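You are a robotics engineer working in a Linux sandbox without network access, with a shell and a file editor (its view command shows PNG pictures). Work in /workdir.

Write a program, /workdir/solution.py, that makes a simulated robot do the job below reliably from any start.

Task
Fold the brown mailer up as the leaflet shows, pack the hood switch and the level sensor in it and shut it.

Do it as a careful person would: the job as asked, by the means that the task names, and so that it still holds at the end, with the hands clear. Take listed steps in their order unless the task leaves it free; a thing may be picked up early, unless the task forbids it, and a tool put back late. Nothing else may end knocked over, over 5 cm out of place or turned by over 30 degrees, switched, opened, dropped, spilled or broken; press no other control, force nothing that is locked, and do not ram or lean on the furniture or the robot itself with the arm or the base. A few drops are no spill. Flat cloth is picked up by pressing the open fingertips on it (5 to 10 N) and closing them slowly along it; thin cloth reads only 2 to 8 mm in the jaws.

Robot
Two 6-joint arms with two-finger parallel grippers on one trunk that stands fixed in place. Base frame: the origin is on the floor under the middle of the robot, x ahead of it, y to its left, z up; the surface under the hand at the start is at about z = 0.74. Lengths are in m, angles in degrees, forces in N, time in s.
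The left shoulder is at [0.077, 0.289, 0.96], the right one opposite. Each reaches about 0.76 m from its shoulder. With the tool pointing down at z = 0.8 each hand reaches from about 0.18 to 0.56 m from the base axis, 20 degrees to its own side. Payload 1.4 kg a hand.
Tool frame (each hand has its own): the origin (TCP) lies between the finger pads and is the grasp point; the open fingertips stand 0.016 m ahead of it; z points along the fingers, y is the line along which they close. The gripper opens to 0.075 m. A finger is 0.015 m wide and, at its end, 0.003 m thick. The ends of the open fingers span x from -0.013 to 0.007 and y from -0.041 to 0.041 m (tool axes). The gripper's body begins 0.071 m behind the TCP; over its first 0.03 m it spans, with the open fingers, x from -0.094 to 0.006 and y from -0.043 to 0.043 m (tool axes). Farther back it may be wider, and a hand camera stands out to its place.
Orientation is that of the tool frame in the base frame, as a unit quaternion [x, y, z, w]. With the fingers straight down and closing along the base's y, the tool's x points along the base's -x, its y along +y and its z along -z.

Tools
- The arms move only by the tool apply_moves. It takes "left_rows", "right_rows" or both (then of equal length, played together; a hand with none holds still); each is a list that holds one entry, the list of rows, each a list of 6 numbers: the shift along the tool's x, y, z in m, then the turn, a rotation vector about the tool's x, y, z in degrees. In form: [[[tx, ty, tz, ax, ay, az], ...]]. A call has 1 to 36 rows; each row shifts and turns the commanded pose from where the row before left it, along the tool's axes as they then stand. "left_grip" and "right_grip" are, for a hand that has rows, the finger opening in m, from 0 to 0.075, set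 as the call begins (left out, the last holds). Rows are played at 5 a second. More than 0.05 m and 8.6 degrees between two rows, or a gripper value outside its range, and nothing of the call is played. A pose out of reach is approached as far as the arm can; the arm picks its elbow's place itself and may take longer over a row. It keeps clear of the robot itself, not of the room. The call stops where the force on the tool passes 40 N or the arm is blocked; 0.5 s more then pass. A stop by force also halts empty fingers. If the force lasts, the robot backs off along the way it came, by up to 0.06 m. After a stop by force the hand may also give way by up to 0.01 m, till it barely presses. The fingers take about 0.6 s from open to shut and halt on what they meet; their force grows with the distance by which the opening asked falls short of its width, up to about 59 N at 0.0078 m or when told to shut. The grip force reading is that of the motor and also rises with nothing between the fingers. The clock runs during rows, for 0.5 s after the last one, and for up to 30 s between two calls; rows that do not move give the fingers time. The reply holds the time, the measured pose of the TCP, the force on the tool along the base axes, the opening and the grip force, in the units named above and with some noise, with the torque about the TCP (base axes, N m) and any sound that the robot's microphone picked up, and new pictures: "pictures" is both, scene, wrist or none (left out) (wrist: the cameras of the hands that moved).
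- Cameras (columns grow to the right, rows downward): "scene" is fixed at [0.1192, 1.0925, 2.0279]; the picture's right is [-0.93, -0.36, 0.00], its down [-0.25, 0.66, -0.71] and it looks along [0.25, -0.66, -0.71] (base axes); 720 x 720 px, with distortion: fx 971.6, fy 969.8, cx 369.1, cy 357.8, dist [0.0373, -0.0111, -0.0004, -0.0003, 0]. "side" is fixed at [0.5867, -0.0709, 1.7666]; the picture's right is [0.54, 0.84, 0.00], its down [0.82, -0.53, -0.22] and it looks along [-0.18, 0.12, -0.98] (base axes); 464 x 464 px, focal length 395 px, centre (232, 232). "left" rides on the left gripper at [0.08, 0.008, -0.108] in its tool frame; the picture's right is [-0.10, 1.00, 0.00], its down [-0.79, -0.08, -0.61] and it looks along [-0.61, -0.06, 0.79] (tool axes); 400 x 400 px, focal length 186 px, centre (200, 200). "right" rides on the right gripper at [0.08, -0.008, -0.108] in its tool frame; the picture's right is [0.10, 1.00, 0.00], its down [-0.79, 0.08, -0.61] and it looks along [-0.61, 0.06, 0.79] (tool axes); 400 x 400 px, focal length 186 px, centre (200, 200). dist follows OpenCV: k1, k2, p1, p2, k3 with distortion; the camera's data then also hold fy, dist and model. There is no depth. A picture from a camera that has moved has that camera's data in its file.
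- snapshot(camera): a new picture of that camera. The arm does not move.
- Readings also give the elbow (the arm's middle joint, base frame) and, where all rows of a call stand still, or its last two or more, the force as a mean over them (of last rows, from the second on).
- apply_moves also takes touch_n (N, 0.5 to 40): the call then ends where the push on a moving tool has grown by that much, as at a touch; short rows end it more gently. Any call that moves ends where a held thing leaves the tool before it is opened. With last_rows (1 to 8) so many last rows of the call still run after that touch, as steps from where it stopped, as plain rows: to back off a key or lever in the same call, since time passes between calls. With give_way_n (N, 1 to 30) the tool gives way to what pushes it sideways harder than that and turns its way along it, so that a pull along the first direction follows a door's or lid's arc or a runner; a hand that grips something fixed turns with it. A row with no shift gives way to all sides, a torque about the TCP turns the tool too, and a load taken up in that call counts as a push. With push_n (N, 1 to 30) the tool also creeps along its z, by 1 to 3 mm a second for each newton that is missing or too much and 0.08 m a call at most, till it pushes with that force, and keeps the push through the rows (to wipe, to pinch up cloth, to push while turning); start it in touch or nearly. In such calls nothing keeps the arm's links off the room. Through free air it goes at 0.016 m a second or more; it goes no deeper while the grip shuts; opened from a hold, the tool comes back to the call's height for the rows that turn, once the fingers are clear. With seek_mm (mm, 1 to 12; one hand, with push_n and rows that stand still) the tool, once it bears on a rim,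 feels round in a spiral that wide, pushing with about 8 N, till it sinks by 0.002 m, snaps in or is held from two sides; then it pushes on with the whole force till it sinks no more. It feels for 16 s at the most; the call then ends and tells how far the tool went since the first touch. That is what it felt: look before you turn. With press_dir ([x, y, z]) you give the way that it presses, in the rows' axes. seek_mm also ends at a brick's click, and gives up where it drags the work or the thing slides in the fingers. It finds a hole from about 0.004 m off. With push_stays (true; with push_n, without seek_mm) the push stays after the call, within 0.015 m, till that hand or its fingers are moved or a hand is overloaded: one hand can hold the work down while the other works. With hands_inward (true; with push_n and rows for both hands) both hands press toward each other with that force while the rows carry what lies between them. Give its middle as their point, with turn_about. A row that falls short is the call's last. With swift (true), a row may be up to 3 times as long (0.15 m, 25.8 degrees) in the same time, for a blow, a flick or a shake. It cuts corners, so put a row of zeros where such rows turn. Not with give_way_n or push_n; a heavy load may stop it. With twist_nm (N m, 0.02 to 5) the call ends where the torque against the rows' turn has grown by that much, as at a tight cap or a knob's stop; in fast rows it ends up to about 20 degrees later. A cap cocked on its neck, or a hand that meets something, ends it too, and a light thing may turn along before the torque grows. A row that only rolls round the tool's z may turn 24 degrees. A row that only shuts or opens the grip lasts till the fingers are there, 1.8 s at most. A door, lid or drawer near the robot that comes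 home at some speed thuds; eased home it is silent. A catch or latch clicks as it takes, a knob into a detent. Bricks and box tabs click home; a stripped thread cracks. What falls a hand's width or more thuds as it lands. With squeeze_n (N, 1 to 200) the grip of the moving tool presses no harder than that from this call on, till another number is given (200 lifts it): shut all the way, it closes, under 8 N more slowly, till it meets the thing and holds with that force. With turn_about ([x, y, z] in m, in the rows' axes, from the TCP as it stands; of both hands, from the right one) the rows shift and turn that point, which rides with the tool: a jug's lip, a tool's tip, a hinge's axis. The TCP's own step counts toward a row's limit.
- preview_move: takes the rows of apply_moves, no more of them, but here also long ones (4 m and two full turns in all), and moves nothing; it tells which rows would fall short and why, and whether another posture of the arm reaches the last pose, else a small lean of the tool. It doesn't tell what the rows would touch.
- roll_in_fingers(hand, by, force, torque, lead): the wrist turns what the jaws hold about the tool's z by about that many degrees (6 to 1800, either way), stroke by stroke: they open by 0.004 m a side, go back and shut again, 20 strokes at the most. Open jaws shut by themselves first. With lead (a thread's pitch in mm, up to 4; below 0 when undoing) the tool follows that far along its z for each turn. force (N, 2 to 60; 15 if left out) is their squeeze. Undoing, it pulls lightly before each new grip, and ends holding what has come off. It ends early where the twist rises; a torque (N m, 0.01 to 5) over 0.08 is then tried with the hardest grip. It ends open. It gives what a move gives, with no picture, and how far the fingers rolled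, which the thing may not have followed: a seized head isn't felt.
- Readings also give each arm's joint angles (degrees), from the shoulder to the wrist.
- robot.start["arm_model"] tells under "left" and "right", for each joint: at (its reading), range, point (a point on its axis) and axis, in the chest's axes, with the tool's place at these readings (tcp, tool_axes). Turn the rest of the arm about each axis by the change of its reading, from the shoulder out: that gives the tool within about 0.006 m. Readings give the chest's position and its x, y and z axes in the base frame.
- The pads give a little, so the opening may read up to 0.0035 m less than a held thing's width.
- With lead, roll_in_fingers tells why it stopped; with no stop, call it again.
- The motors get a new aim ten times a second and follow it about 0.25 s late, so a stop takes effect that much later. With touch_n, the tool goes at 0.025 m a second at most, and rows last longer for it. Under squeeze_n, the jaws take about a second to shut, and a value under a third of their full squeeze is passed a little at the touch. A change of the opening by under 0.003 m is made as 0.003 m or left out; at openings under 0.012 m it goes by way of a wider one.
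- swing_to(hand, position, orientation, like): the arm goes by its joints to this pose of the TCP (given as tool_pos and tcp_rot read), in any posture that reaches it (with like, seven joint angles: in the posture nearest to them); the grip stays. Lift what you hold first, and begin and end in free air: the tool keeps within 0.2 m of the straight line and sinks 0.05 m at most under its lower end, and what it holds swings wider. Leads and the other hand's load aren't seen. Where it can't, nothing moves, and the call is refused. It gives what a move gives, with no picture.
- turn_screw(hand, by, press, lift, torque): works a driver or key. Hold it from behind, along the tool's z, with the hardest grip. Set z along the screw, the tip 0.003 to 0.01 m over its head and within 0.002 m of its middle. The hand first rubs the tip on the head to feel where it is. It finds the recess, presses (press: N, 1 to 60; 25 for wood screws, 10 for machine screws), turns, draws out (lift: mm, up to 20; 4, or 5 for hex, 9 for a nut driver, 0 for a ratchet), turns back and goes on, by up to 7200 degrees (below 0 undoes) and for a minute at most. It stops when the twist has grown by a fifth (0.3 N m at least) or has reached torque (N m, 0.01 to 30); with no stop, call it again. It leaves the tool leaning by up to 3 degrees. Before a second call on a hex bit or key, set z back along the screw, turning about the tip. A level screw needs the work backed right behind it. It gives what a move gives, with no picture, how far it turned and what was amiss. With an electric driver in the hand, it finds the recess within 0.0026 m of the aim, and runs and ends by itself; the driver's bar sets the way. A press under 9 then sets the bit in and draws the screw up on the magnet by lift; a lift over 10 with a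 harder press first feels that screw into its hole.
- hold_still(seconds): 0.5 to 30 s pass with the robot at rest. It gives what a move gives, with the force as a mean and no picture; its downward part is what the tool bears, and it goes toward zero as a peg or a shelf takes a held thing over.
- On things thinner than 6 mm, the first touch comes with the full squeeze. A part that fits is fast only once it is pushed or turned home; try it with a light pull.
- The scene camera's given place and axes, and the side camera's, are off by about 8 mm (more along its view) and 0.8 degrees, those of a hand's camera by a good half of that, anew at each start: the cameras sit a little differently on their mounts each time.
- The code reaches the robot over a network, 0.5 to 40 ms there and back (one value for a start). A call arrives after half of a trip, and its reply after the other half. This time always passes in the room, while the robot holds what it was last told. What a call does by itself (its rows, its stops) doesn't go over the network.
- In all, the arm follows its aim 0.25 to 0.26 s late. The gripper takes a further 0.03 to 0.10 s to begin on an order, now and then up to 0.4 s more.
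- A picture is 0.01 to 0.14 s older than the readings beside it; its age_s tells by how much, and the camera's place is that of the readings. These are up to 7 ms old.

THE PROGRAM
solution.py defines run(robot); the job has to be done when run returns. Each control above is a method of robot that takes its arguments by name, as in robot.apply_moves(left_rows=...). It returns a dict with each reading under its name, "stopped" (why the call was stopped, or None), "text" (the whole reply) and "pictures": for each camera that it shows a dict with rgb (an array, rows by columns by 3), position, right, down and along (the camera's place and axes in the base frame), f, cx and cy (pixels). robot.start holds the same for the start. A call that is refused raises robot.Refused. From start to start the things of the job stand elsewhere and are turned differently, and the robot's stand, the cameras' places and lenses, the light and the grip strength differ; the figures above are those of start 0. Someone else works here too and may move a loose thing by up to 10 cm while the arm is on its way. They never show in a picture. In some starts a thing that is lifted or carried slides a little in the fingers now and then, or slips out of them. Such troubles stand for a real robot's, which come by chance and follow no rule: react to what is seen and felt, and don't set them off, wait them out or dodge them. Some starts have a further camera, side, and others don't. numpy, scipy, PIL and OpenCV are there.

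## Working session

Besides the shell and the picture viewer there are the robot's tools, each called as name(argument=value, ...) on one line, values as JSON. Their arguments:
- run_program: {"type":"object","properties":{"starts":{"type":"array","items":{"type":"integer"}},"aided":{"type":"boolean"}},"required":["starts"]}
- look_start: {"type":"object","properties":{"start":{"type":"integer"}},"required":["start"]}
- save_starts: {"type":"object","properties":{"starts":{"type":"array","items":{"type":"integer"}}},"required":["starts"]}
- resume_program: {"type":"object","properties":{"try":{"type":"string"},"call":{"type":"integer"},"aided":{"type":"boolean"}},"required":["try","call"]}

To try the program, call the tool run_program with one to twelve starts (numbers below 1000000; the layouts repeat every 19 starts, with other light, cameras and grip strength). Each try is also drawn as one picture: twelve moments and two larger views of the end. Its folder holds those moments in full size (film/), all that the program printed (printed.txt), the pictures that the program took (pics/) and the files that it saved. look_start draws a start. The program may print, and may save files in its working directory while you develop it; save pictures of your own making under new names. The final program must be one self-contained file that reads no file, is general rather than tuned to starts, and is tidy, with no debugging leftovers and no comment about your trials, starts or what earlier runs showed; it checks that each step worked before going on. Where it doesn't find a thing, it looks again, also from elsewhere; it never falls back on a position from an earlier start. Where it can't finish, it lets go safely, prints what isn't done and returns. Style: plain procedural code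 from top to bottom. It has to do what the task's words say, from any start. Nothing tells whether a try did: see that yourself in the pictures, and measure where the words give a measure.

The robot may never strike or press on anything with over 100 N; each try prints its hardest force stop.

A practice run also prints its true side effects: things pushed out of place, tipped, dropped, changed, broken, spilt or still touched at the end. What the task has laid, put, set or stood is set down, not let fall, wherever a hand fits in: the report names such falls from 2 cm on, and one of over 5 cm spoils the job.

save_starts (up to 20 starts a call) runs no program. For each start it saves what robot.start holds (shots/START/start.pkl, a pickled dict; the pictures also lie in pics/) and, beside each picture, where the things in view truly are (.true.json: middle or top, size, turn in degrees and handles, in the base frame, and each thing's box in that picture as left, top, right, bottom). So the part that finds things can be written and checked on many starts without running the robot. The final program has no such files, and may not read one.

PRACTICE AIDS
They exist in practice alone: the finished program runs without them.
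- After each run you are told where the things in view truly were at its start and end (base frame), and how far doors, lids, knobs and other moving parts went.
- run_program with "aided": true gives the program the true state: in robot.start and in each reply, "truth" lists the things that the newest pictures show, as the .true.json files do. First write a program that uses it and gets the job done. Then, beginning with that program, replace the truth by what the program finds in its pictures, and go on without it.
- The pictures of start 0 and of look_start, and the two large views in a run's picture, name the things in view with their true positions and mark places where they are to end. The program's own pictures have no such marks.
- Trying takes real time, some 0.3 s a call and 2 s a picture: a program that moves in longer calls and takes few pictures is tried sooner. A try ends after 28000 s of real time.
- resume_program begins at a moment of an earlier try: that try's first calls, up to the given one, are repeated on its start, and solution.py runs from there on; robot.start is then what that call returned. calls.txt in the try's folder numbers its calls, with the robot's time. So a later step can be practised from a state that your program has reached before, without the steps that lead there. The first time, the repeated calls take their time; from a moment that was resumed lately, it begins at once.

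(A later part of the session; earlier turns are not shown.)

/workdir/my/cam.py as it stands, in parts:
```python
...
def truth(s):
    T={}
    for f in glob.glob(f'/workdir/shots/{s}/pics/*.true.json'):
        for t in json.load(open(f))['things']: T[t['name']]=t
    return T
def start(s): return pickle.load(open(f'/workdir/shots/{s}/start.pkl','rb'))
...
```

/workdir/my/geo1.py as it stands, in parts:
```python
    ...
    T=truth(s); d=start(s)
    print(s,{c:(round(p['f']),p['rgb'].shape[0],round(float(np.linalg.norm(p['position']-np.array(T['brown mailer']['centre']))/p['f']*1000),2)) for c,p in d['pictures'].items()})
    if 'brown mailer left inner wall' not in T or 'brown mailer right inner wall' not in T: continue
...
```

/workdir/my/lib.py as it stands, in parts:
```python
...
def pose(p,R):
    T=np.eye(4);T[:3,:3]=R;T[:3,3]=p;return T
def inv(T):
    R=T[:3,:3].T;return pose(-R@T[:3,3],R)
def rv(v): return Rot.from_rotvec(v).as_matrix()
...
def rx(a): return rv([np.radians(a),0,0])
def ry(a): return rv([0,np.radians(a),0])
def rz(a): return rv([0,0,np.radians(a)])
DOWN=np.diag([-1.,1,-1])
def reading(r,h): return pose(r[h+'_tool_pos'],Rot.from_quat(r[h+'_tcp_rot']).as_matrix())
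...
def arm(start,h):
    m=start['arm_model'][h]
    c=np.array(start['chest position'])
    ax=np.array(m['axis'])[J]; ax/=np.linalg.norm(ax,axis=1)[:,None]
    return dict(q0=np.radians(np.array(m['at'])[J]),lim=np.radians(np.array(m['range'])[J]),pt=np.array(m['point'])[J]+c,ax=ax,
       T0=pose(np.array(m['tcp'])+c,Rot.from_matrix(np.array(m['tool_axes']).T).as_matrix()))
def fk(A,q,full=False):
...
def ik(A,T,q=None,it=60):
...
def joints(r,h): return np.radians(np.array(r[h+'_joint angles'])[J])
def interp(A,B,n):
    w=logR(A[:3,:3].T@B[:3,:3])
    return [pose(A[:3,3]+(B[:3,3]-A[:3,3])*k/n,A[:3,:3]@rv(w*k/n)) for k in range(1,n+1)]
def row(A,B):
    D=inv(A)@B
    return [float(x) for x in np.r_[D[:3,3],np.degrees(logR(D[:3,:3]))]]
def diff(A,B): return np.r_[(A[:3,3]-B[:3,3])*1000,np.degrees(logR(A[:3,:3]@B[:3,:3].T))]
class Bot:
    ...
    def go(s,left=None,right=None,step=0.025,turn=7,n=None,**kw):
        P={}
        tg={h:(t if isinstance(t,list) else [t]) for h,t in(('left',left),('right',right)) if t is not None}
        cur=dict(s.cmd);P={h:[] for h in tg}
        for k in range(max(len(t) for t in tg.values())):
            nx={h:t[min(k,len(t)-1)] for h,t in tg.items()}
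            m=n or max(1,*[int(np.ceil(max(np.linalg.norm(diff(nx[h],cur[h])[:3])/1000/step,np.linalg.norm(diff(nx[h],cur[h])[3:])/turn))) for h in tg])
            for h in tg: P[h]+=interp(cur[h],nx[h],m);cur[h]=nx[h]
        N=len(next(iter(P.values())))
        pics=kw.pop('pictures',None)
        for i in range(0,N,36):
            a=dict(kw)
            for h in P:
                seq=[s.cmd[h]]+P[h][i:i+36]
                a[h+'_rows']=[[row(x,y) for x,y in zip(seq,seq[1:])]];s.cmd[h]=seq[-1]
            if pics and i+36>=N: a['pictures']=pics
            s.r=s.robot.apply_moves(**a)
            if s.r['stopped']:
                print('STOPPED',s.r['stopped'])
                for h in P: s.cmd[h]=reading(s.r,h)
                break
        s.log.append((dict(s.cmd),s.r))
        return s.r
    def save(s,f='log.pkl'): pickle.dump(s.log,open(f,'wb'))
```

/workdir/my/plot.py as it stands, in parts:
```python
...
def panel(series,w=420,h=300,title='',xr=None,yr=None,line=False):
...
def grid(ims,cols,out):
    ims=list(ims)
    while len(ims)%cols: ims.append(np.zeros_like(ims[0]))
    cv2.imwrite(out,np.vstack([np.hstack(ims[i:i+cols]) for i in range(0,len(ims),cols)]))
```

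View /workdir/my/a.png

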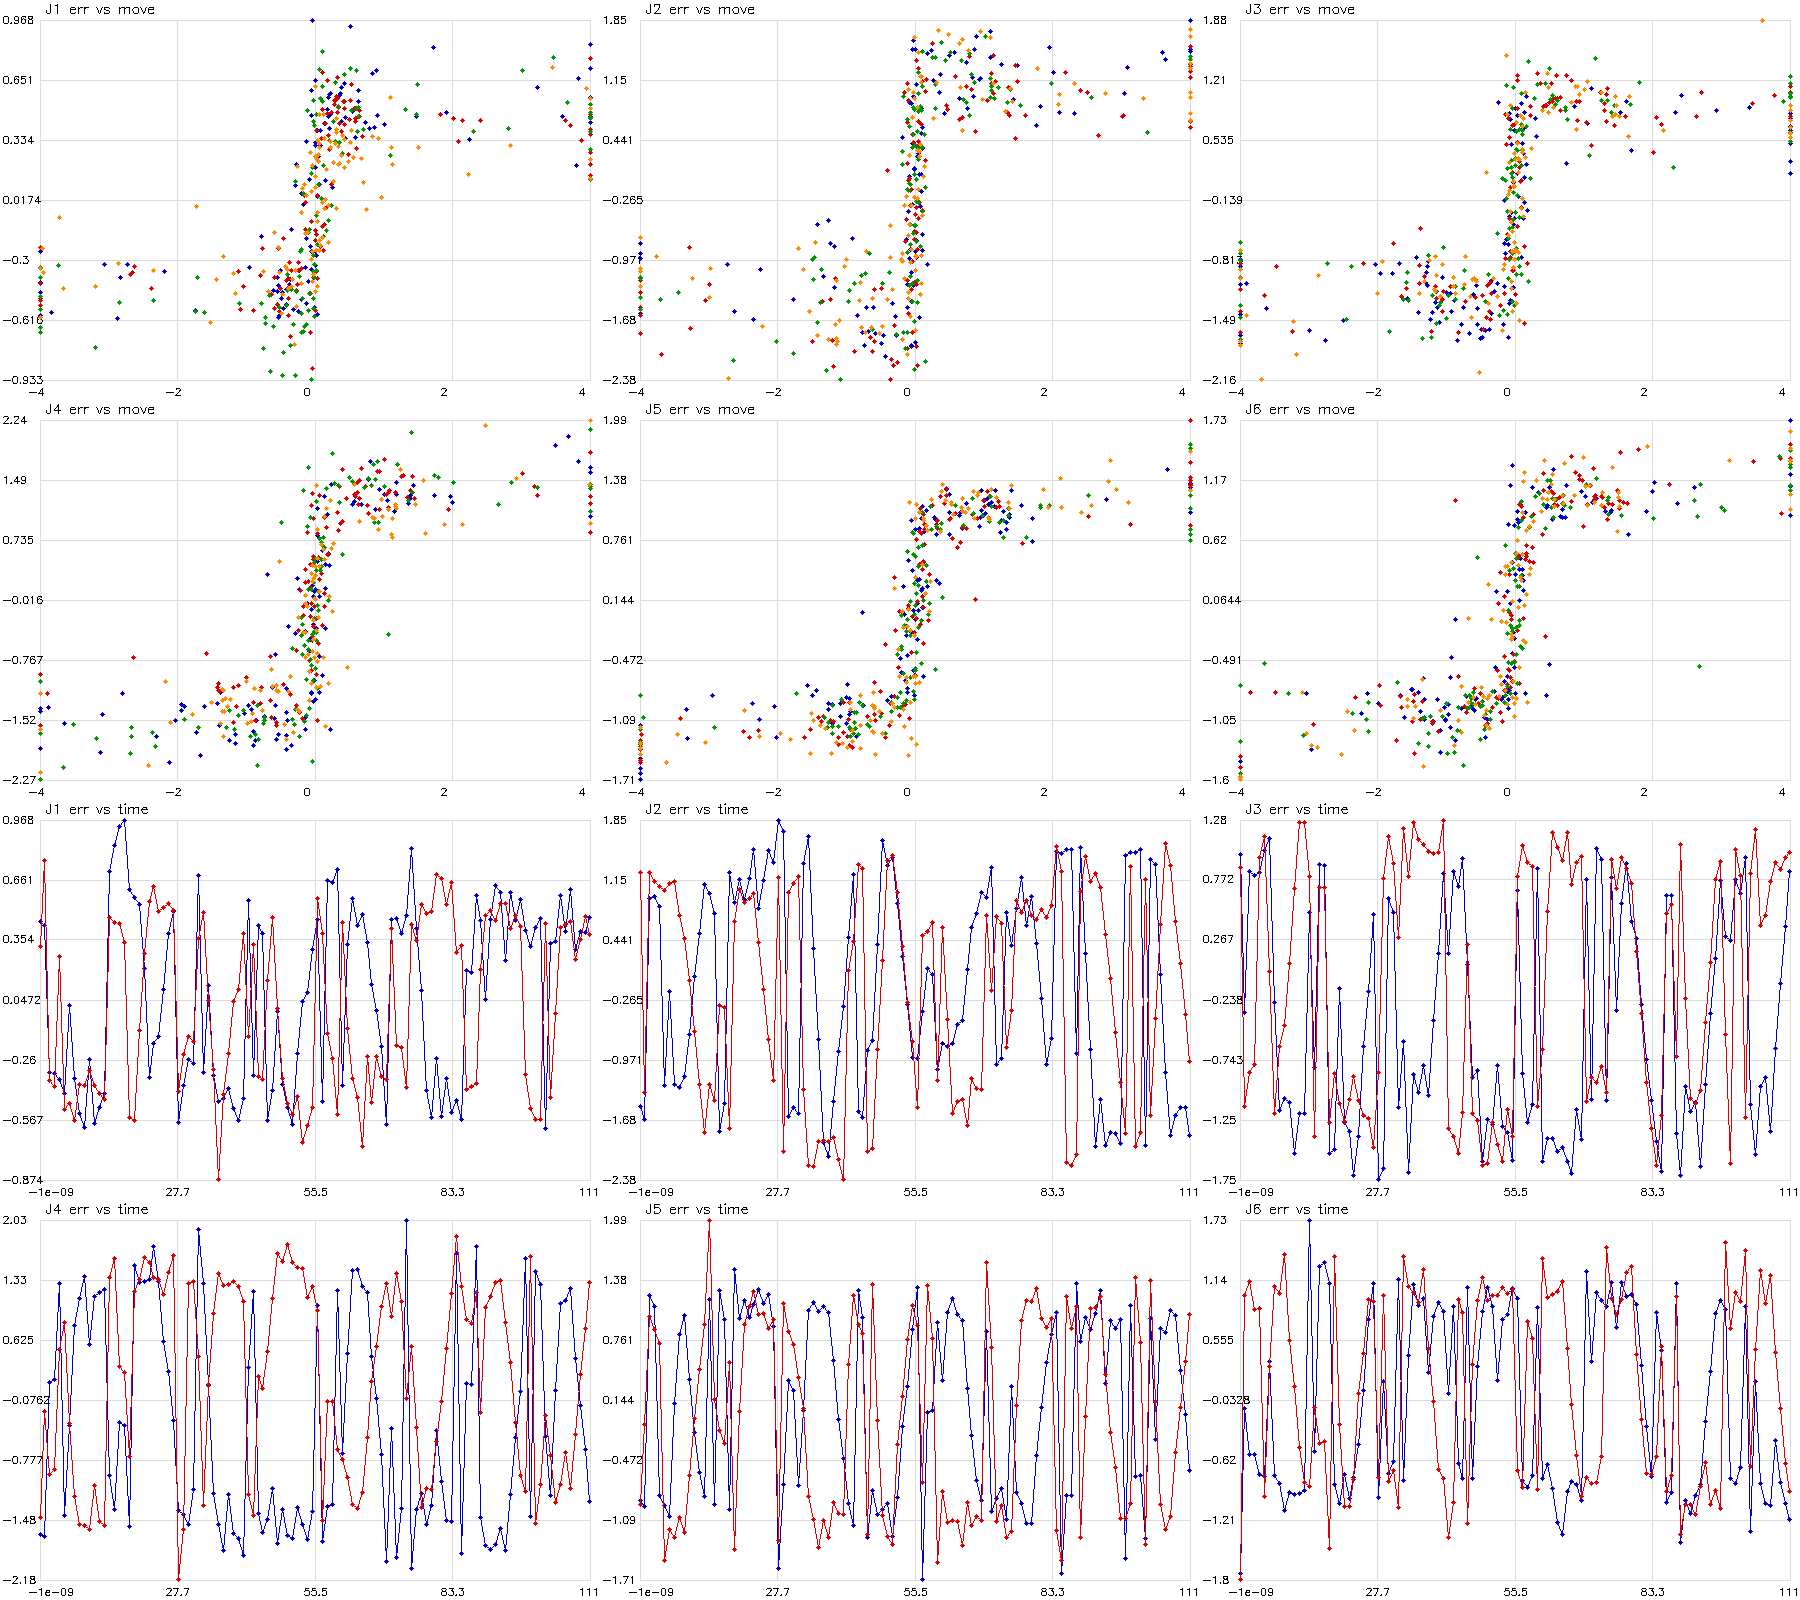

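```bash
cd /workdir; cat > my/an3.py <<'E'
import sys; sys.path.insert(0,'my')
from lib import *; from plot import *
D=[]
for run,h in(('004_start0','left'),('004_start0','right'),('004_start9','left'),('004_start13','left'),('004_start9','right'),('004_start13','right')):
    A,out=pickle.load(open(f'runs/{run}/log.pkl','rb'))
    Q=[];C=[];G=[];dd=[]
    for qc,r in out:
        if h+' hand out' in r['text']: break
        q=joints(r,h);Q.append(q);C.append(qc[h])
        T,Jm,ps=fk(A[h],q,True); dd.append(diff(T,reading(r,h)))
        m=T[:3,3]-0.1*T[:3,2]-0.04*T[:3,0]
        ax=Jm[3:].T
        G.append([[ax[j]@np.cross(p-ps[j],[0,0,-1]) for p in(ps[2],ps[3],m)] for j in range(6)])
    print(np.std(dd,0),np.mean(dd,0))
    D.append((np.degrees(Q),np.degrees(C),np.array(G)))
ims=[]
for j in range(6):
    S=[]
    for Q,C,G in D:
        dq=np.diff(Q[:,j]);e=(C-Q)[1:,j];g=G[1:,j]
        g={0:g[:,2],1:0.9*g[:,0]+0.8*g[:,1]+1.2*g[:,2],2:0.8*g[:,1]+1.2*g[:,2]}.get(j,g[:,2])
        k=(abs(dq)>0.25)&(abs(dq)<2.5);s=np.sign(dq)
        X=np.c_[s,s*abs(g),g,np.ones(len(s)),dq][k]
        c=np.linalg.lstsq(X,e[k],rcond=None)[0]
        print('J',j+1,k.sum(),np.round(c,2),'res',np.round(np.std(X@c-e[k]),3))
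        S.append((g[k] if j else Q[1:,j][k],e[k]))
    ims.append(panel(S,600,400,'J%d'%(j+1)))
grid(ims,3,'my/a.png')
E
python3 my/an3.py
```

```text
[0.2464 0.2326 0.2391 0.0509 0.0643 0.0535] [-0.0959  0.1865 -0.0925  0.0089 -0.0018  0.0116]
[0.2412 0.2009 0.2029 0.0539 0.062  0.0603] [-0.1234  0.1312 -0.0896  0.0028 -0.0011 -0.0013]
[0.2151 0.2255 0.2287 0.0525 0.0702 0.0572] [-0.0699  0.0828 -0.2259  0.0008  0.0032  0.0037]
[0.2308 0.2319 0.2259 0.0535 0.0626 0.0621] [ 0.0227 -0.0603  0.0118 -0.0102 -0.0082  0.0146]
[0.2385 0.1983 0.2403 0.0483 0.0565 0.0603] [ 0.0087  0.1038 -0.1893 -0.0044 -0.0129 -0.0031]
[0.2268 0.1889 0.2129 0.0562 0.0661 0.0605] [ 0.0398 -0.0487 -0.0222  0.0066  0.0032  0.0073]
J 1 49 [ 0.45 -0.    0.    0.05  0.03] res 0.161
J 1 58 [ 0.46  0.    0.   -0.01 -0.03] res 0.107
J 1 41 [ 0.58  0.    0.   -0.06 -0.06] res 0.152
J 1 49 [ 0.35 -0.    0.   -0.07 -0.04] res 0.141
J 1 34 [ 0.36  0.    0.   -0.01 -0.01] res 0.131
J 1 22 [0.35 0.   0.   0.06 0.1 ] res 0.215
J 2 51 [ 0.38  1.43 -0.24  0.08 -0.07] res 0.213
J 2 45 [ 0.75  0.94 -0.   -0.32 -0.02] res 0.346
J 2 43 [ 0.58  1.37 -0.5  -0.01 -0.14] res 0.192
J 2 46 [ 0.49  1.49 -0.2  -0.01 -0.19] res 0.199
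J 2 25 [ 0.89  0.87  0.06 -0.2  -0.12] res 0.146
J 2 26 [ 0.45  0.33  0.33  0.45 -0.17] res 0.143
J 3 49 [ 0.53  1.52  0.89 -0.67 -0.2 ] res 0.221
J 3 61 [ 0.75  1.19 -1.87  0.7  -0.25] res 0.169
J 3 46 [ 1.62 -0.86  1.03 -0.71 -0.1 ] res 0.246
J 3 45 [ 0.63  0.89 -1.25  0.55 -0.09] res 0.282
J 3 40 [ 1.59 -1.38 -2.11  0.63 -0.04] res 0.245
J 3 33 [ 0.79  0.28  3.15 -1.47  0.02] res 0.264
J 4 58 [ 0.99  5.08 -0.42 -0.01  0.24] res 0.311
J 4 54 [ 1.21  4.73  2.19  0.1  -0.06] res 0.209
J 4 45 [ 1.13  2.29 -2.13  0.04  0.2 ] res 0.502
J 4 55 [ 0.72  1.52 -0.75 -0.11  0.35] res 0.398
J 4 25 [0.93 6.95 3.53 0.11 0.25] res 0.243
J 4 35 [ 0.01 10.66 -3.46 -0.01  0.69] res 0.5
J 5 59 [ 0.82 16.84  7.05  0.07  0.09] res 0.173
J 5 56 [ 0.96 10.28 15.34 -0.07  0.09] res 0.197
J 5 52 [  0.83 -14.87 -11.6   -0.07   0.23] res 0.236
J 5 62 [ 1.02 14.53  7.2  -0.    0.08] res 0.138
J 5 33 [ 0.99  4.91 -8.22  0.01  0.02] res 0.209
J 5 40 [ 1.1  12.14  4.62  0.03  0.15] res 0.222
J 6 67 [  0.59 241.5   69.13   0.     0.21] res 0.322
J 6 67 [  0.66 316.92 185.33   0.06   0.2 ] res 0.317
J 6 59 [ 0.92 47.78 11.62  0.02  0.07] res 0.23
J 6 56 [   0.77  460.31 -226.65    0.1     0.15] res 0.239
J 6 38 [  0.83 155.33 -35.6   -0.05   0.16] res 0.247
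J 6 40 [  0.5  363.07 209.95   0.04   0.33] res 0.299
```

View /workdir/my/a.png

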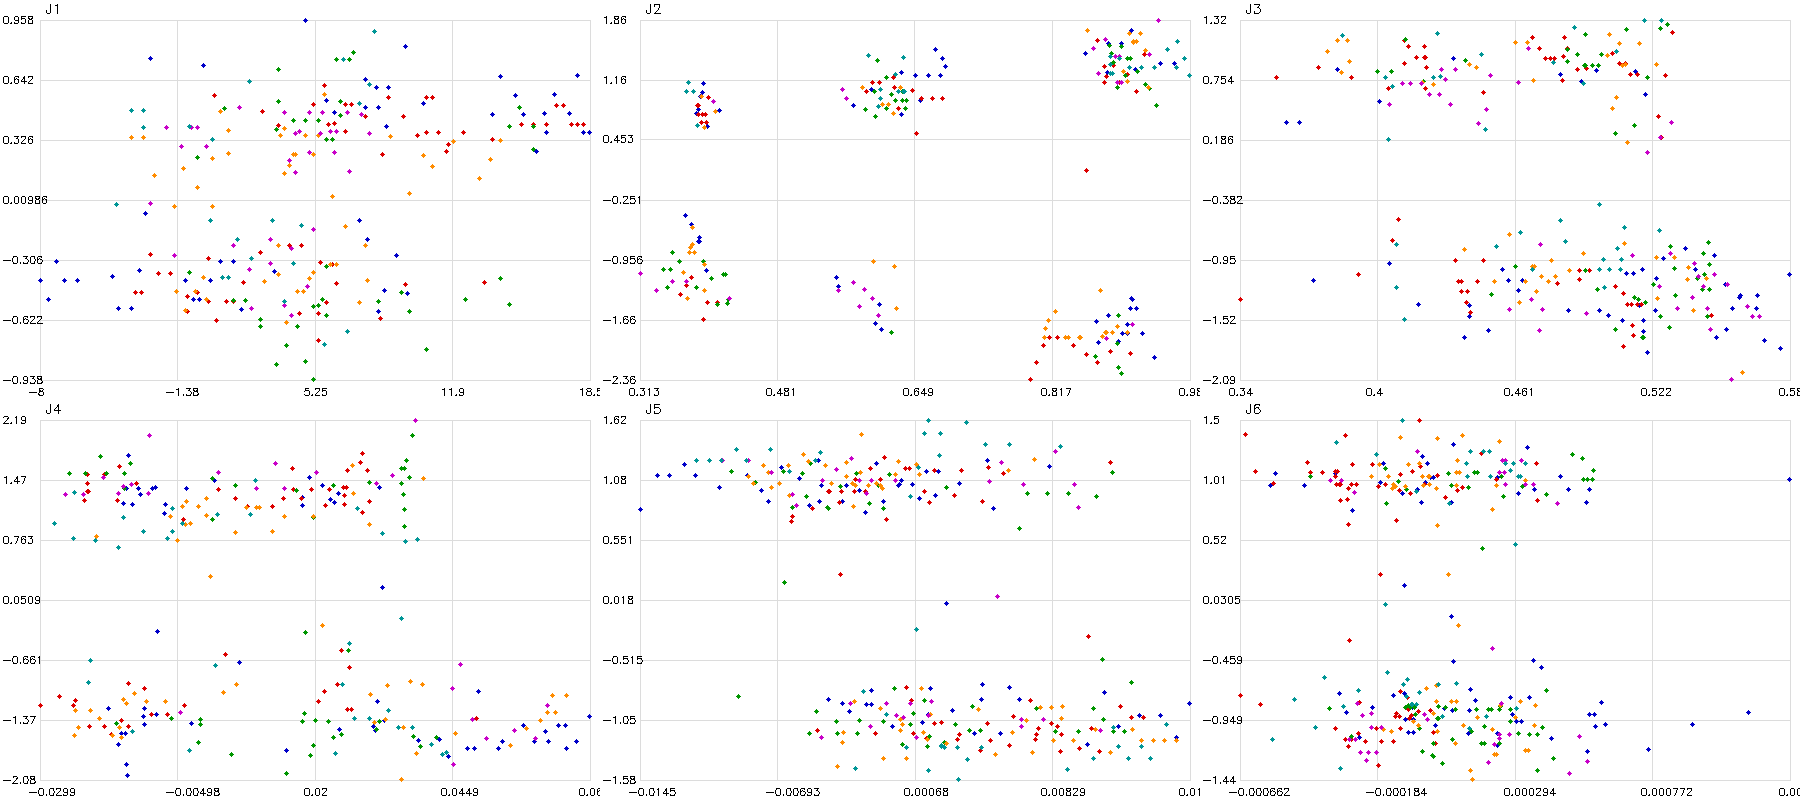

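```bash
cd /workdir; cat > my/blank.py <<'E'
import sys; sys.path.insert(0,'/workdir/my')
from lib import *; from cam import *
from scipy.ndimage import map_coordinates
half=[(-93,0),(-94.5,5.5),(-98.5,9.5),(-104,11),(-104,85),(-102.5,85),(-102,105),(-87,129),(-55,129),(-52,126),(-52,85),(-50.3,85),(-50.3,147),(-46,147),(-43.5,204),(-9,204),(-8,207),(8,207),(9,204),(43.5,204),(46,147),(50.3,147),(50.3,85),(52,85),(52,126),(55,129),(87,129),(102,105),(102.5,85),(104,85),(104,77),(107,89),(115,101),(127,113),(141,123),(172,123),(189,78),(196.5,78),(196.5,73),(228,73),(238,70),(245,63),(248,53),(248,0)]
OUT=np.array(half+[(u,-v) for u,v in half[-2:0:-1]])/1000
def camT(p): return pose(p['position'],Rot.from_matrix(np.c_[p['right'],p['down'],p['along']]).as_matrix())
def pix(p,X):
    x=X[...,0]/X[...,2];y=X[...,1]/X[...,2]
    if p.get('dist') is not None:
        k1,k2,p1,p2,k3=p['dist']; r=x*x+y*y; s=1+k1*r+k2*r*r+k3*r**3
        x,y=x*s+2*p1*x*y+p2*(r+2*x*x), y*s+p1*(r+2*y*y)+2*p2*x*y
    return np.stack([p['f']*x+p['cx']-.5,p.get('fy',p['f'])*y+p['cy']-.5],-1)
def tf(T,P): return P@T[:3,:3].T+T[:3,3]
def loadpic(f):
    p=json.load(open(f.replace('.png','.json')));p['rgb']=cv2.imread(f)[...,::-1].copy();return p
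def brown(rgb):
    f=cv2.GaussianBlur(rgb.astype(np.float32),(0,0),0.6)+6
    return np.log(f[...,0]/f[...,1])+0.5*np.log(f[...,1]/f[...,2]),f.mean(2)
def samples(poly,ds=0.004):
    P=[];N=[]
    for a,b in zip(poly,np.roll(poly,-1,0)):
        L=np.linalg.norm(b-a)
        if L<0.008 or (abs(abs(a[0])-.051)<.002 and abs(abs(b[0])-.051)<.002 and 0): continue
        for t in np.linspace(0.002,L-0.002,max(1,int(L/ds))):
            p=a+(b-a)*t/L
            if abs(abs(p[0])-.051)<.002 and abs(p[1])<.131: continue
            P.append(p);N.append([-(b-a)[1]/L,(b-a)[0]/L])
    return np.array(P),np.array(N)
def fitflat(p,T,ranges=(25,15,8,4,3,2),th=0.0028):
    # T: blank in camera ; blank z=0 top face
    B,I=brown(p['rgb']);P,N=samples(OUT);h,w=I.shape
    for R in ranges:
        c=inv(T)[:3,3]
        z=np.where(((c[:2]-P)*N).sum(1)>0,-th,0)
        X=tf(T,np.c_[P,z]);q=pix(p,X);t=pix(p,tf(T,np.c_[P+np.c_[N[:,1],-N[:,0]]*1e-3,z]))-q;t/=np.linalg.norm(t,axis=1)[:,None]
        n=np.c_[-t[:,1],t[:,0]];n*=np.sign(((pix(p,tf(T,np.c_[P+N*1e-3,z]))-q)*n).sum(1))[:,None]
        s=np.arange(-R-2,R+2.1,0.5);Q=q[:,None]+s[None,:,None]*n[:,None]
        b=map_coordinates(B,[Q[...,1],Q[...,0]],order=1,cval=np.nan);i=map_coordinates(I,[Q[...,1],Q[...,0]],order=1,cval=np.nan)
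        if R>4: g=(b[:,:-8]-b[:,8:]);g[(i[:,8:]<70)]=0;thr=0.12
        else: g=(i[:,6:-2]-i[:,2:-6])/i[:,8:]*(i[:,8:]>70);thr=0.08
        g=np.nan_to_num(g);k=g.argmax(1);ar=np.arange(len(k));ok=(g.max(1)>thr)&(X[:,2]>0.02)&(k>0)&(k<g.shape[1]-1)
        k=np.clip(k,1,g.shape[1]-2);a_,b_,c_=g[ar,k-1],g[ar,k],g[ar,k+1]
        d=s[4:-4][k]+0.25*(a_-c_)/np.minimum(a_-2*b_+c_,-1e-9)
        Jm=np.stack([((pix(p,X+e*1e-5)-q)*n).sum(1)/1e-5 for e in np.eye(3)],1);Jm=np.c_[Jm,np.cross(X-T[:3,3],Jm)]
        x=np.zeros(6)
        for it in range(8):
            wt=ok/(1+((d-Jm@x)/(R/5))**2)
            x=np.linalg.solve((Jm.T*wt)@Jm+np.diag([1e3]*3+[1e2]*3)*R,(Jm.T*wt)@d)
        T=pose(T[:3,3]+x[:3],rv(x[3:])@T[:3,:3])
    res=(d-Jm@x)[ok]
    return T,ok.sum(),np.median(abs(res))
def Tblank(m): return pose([m['centre'][0],m['centre'][1],0.7428],rz(m['yaw']+90))
def rectify(p,T,res=0.0002,ur=(-.115,.26),vr=(-.215,.215)):
    us=np.arange(ur[1],ur[0],-res); vs=np.arange(vr[1],vr[0],-res)
    P=np.stack([us[:,None]+0*vs,0*us[:,None]+vs,0*us[:,None]*vs],-1)
    q=pix(p,tf(T,P)).astype(np.float32)
    return cv2.remap(p['rgb'],q[...,0],q[...,1],cv2.INTER_CUBIC)
E
cat > my/an4.py <<'E'
from blank import *
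acc=[]
for s in (1,2,4,6,8,9,11,13,14,15):
    d=start(s);p=d['pictures']['scene'];T0=inv(camT(p))@Tblank(truth(s)['brown mailer'])
    T,n,e=fitflat(p,T0,(30,20,15,8,4,3,2,2));print(s,n,round(e,2),diff(camT(p)@T,camT(p)@T0))
    r=rectify(p,T).astype(np.float32);r=r/cv2.GaussianBlur(r,(0,0),60).mean(2,keepdims=True)*140
    acc+=[r,r[:,::-1]]
a=np.median(acc,0).clip(0,255).astype(np.uint8)[:,:1200].copy()
np.save('my/avg.npy',a)
for u in range(-110,260,10):
    y=int((260-u)*5);cv2.line(a,(0,y),(12,y),(0,0,255));cv2.putText(a,str(u),(14,y+4),0,.4,(0,0,255))
for v in range(0,215,10):
    x=int((215-v)*5);cv2.line(a,(x,0),(x,12),(0,0,255));cv2.putText(a,str(v),(x-10,24),0,.4,(0,0,255))
for u,v in half: cv2.circle(a,(int((215-v)*5),int((260-u)*5)),2,(0,255,0),-1)
cv2.imwrite('my/a.png',a[...,::-1])
E
python3 my/an4.py
```

```text
1 301 0.31 [-7.4771  4.1544  8.9805  0.6705  0.1149 -0.5697]
2 309 0.27 [ -2.7346 -13.0293   6.2779  -0.4868   0.109   -0.1358]
4 307 0.27 [-1.5479  9.3577 -5.9681  0.626   0.6099 -0.0289]
6 310 0.24 [  8.2766 -12.5505 -19.2499  -1.2497  -0.2023  -0.1289]
8 307 0.33 [ 1.2972 13.3137 -1.8194  0.2511 -0.2438 -0.2875]
9 307 0.33 [ 1.5878  3.4121 -0.1778  0.494   0.2733  1.1693]
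11 311 0.28 [3.7033 5.5192 6.139  0.302  0.3967 0.9664]
13 304 0.23 [ 2.4952  2.2788  9.3644 -0.4011 -0.0592  0.2799]
14 303 0.33 [  4.8127   1.9722 -12.6229   0.2004   0.4771   1.3424]
15 317 0.31 [10.8293 -3.0253  7.1274 -0.2531  0.4981 -1.0824]
```

View /workdir/my/a.png

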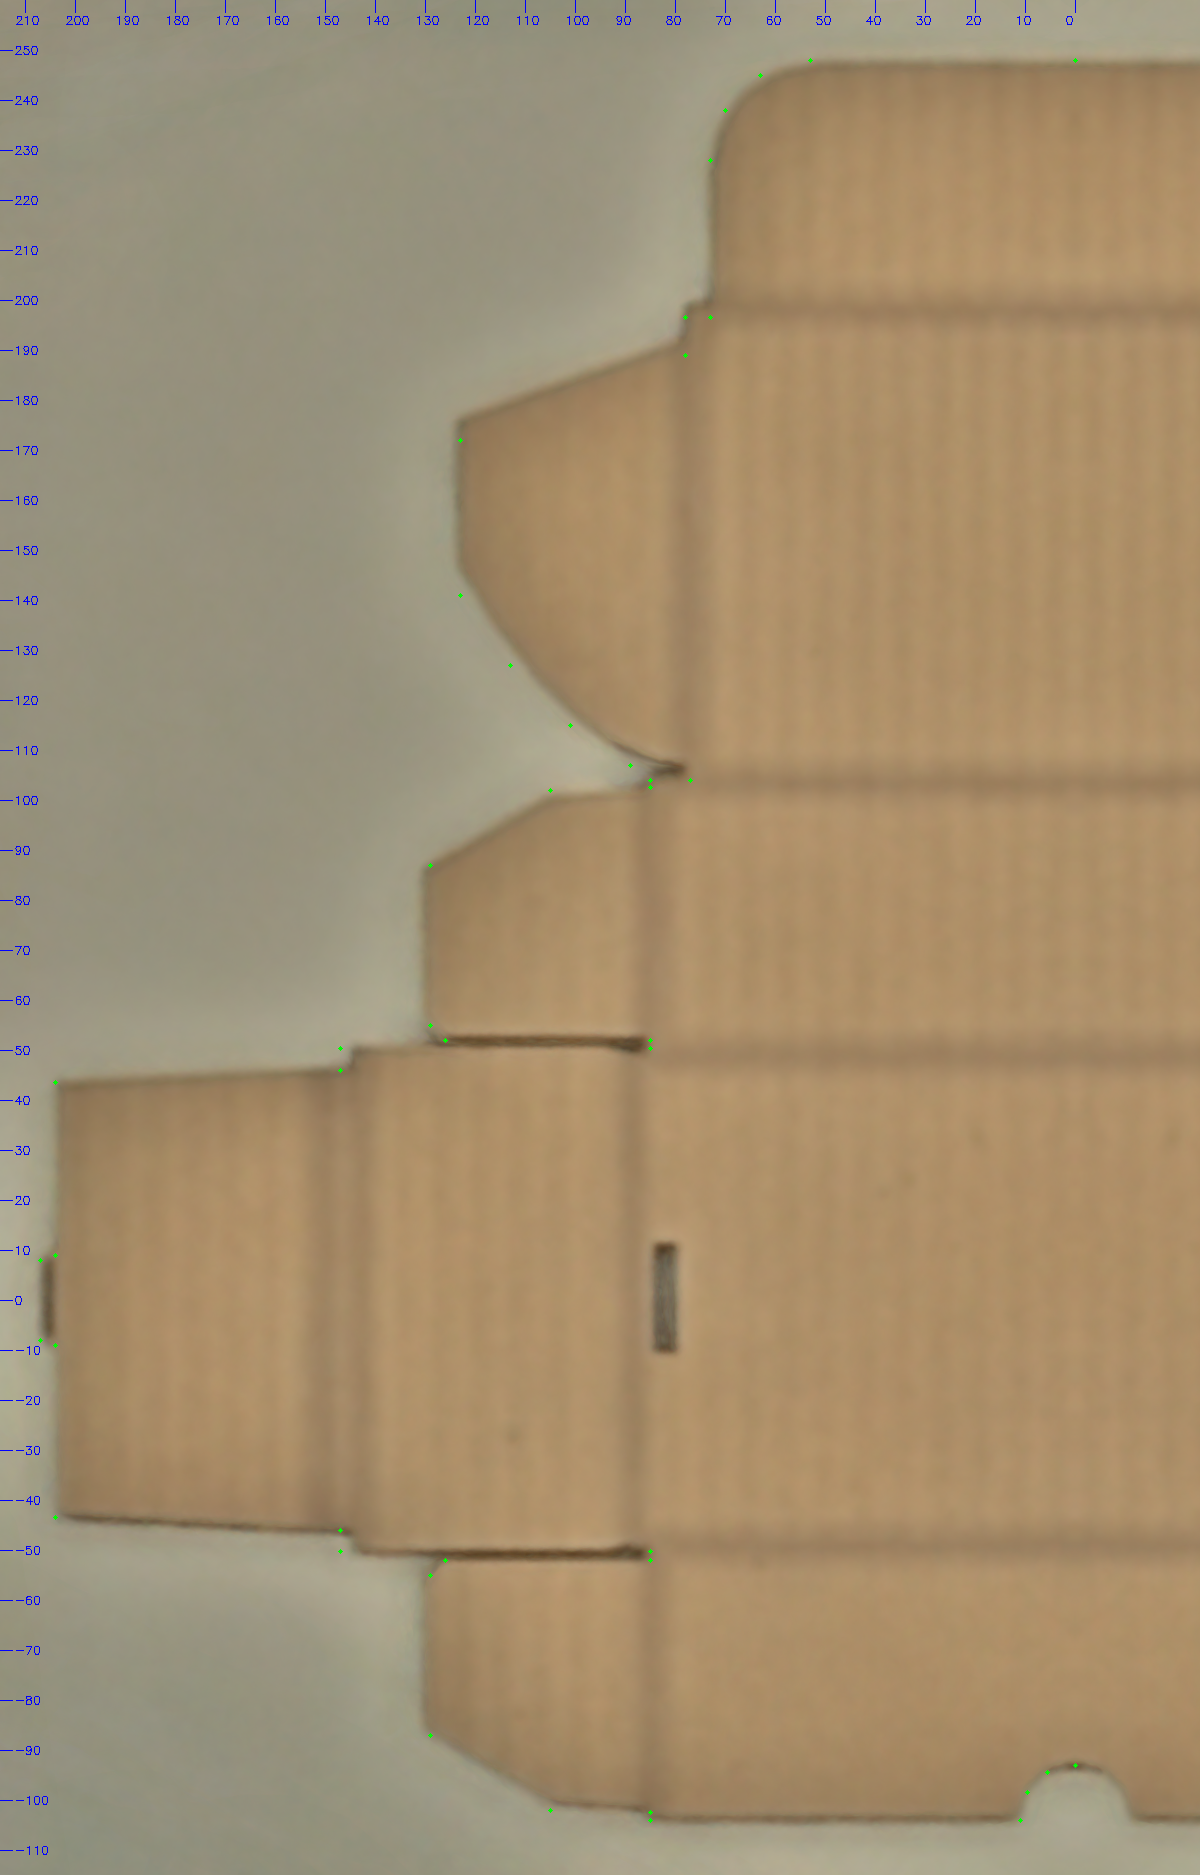

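```bash
cd /workdir; python3 - <<'E'
import re
s=open('my/blank.py').read()
s=re.sub(r'half=\[.*\]\n',"half=[(-93,0),(-94.5,5.5),(-98.5,9.5),(-104.2,11.3),(-104.2,85),(-102.3,85),(-101,105),(-86.5,130.3),(-56,130.3),(-52.3,127),(-52.3,85),(-50.3,85),(-50.3,144.5),(-46.2,144.5),(-43.5,204),(-9,204),(-8,207),(8,207),(9,204),(43.5,204),(46.2,144.5),(50.3,144.5),(50.3,85),(52.3,85),(52.3,127),(56,130.3),(86.5,130.3),(101,105),(102.3,85),(104.2,85),(107,78),(110.5,90),(118,101.5),(130,113),(147,123.5),(176,123.5),(191.5,78.3),(199.5,78),(199.5,73),(228,72.7),(238,69.7),(245,62.5),(247.7,52),(247.7,0)]\n",s,count=1)
open('my/blank.py','w').write(s)
E
cat >> my/lib.py <<'E'
def band(A,q):
    T,Jm,ps=fk(A,q,True);ax=Jm[3:].T;m=T[:3,3]-0.1*T[:3,2]-0.04*T[:3,0]
    lev=lambda j,p: ax[j]@np.cross(p-ps[j],[0,0,-1])
    g2=0.9*lev(1,ps[2])+0.8*lev(1,ps[3])+1.2*lev(1,m);g3=0.8*lev(2,ps[3])+1.2*lev(2,m)
    w=np.array([0.44,0.5+1.25*abs(g2),0.6+1.0*abs(g3),1.15+4*abs(lev(3,m)),1.03+4*abs(lev(4,m)),0.95])
    o=np.array([0,-0.1-0.15*g2,-0.18,0,0,0])
    return np.radians(w),np.radians(o)
H2=('left','right');SG={'left':1,'right':-1}
class Bot2:
    def __init__(s,robot,cmd=None):
        s.robot=robot;s.r=robot.start;s.log=[];s.n=0
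        s.A={h:arm(robot.start,h) for h in H2} if 'arm_model' in robot.start else None
        s.cmd={h:reading(s.r,h) for h in H2};s.dir={h:np.zeros(6) for h in H2}
    def q(s,h): return ik(s.A[h],reading(s.r,h),joints(s.r,h))[0]
    def swing(s,h,T):
        s.r=s.robot.swing_to(hand=h,position=[float(x) for x in T[:3,3]],orientation=[float(x) for x in Rot.from_matrix(T[:3,:3]).as_quat()]);s.cmd[h]=T;s.n+=1
    def play(s,P,**kw):
        N=max(len(v) for v in P.values());pics=kw.pop('pictures',None)
        P={h:v+[v[-1]]*(N-len(v)) for h,v in P.items()}
        for i in range(0,N,36):
            a=dict(kw)
            for h in P:
                seq=[s.cmd[h]]+P[h][i:i+36]
                a[h+'_rows']=[[row(x,y) for x,y in zip(seq,seq[1:])]];s.cmd[h]=seq[-1]
            if pics and i+36>=N: a['pictures']=pics
            s.r=s.robot.apply_moves(**a);s.n+=1
            s.log.append((s.n,dict(s.cmd),s.r))
            if s.r['stopped'] or 'out of reach' in s.r['text']:
                print('STOPPED',s.n,s.r['stopped'],[l for l in s.r['text'].split('\n') if 'out of reach' in l])
                for h in P: s.cmd[h]=reading(s.r,h)
                break
        return s.r
    def plan(s,h,Ts,step,turn):
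        A=s.A[h];q=s.q(h);cur=reading(s.r,h);Q=[q]
        for T in Ts:
            d=diff(T,cur);m=max(1,int(np.ceil(max(np.linalg.norm(d[:3])/1000/step,np.linalg.norm(d[3:])/turn))))
            for X in interp(cur,T,m):
                q,e=ik(A,X,q);Q.append(q)
                if e>1e-3: print('IK',h,round(e,4),np.degrees(q).round())
            cur=T
        out=[];prev=s.cmd[h];qc=ik(A,prev,Q[0])[0];w,o=band(A,Q[0]);d=np.clip((qc-Q[0]-o)/w,-1,1)
        for a,b in zip(Q,Q[1:]):
            w,o=band(A,b);k=np.clip(abs(b-a)/np.radians(0.12),0,1)
            d=(1-k)*d+k*np.sign(b-a)
            X=fk(A,b+o+w*d);e=diff(X,prev)
            out+=interp(prev,X,int(max(np.linalg.norm(e[:3])/48,np.linalg.norm(e[3:])/8.4))+1);prev=X
        return out
    def go(s,left=None,right=None,step=0.02,turn=5,rest=1,**kw):
        P={h:s.plan(h,t if isinstance(t,list) else [t],step,turn) for h,t in(('left',left),('right',right)) if t is not None}
        P={h:v+[v[-1]]*rest for h,v in P.items()}
        return s.play(P,**kw)
    def save(s,f='log.pkl'): pickle.dump((s.A,s.log),open(f,'wb'))
E
cat > solution.py <<'E'
import sys; sys.path.insert(0,'/workdir/my')
from lib import *
def run(robot):
    b=Bot2(robot); rng=np.random.default_rng(1)
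    m=[t for t in robot.start['truth'] if t['name']=='brown mailer'][0]
    c=np.r_[m['centre'][:2],0.74]
    park={h:pose([0.3,SG[h]*0.36,0.93],DOWN) for h in H2}
    for h in H2: b.swing(h,park[h])
    for h in H2:
        s=SG[h];k=0
        while k<14:
            p=c+rng.uniform([-.09,-.02*s,.07],[.03,.16*s,.16]) if s>0 else c+rng.uniform([-.09,-.16,.07],[.03,.02,.16])
            az=rng.uniform(0,100);R=rz(-s*az)@ry(-rng.uniform(0,25))@rx(rng.uniform(-25,25))@DOWN
            q,e=ik(b.A[h],pose(p,R))
            if e>1e-4 or min((q-b.A[h]['lim'][:,0]).min(),(b.A[h]['lim'][:,1]-q).min())<0.15 or p[0]<0.29: continue
            k+=1;T=pose(p,R)
            r=b.go(**{h:T},step=0.03,turn=6);d1=diff(reading(r,h),T)
            r=b.go(**{h:T},pictures='wrist');d2=diff(reading(r,h),T)
            print(h[0],np.round(d1,1),np.round(d2,1))
            if k%4==0:
                for dz in(0.01,-0.01):
                    T=pose(p+rng.uniform(-.01,.01,3)+[0,0,dz],R);r=b.go(**{h:T},pictures='wrist');print('   ',np.round(diff(reading(r,h),T),1))
        b.go(**{h:park[h]},step=0.03)
    b.save()
E
```

```text
(no output)
```

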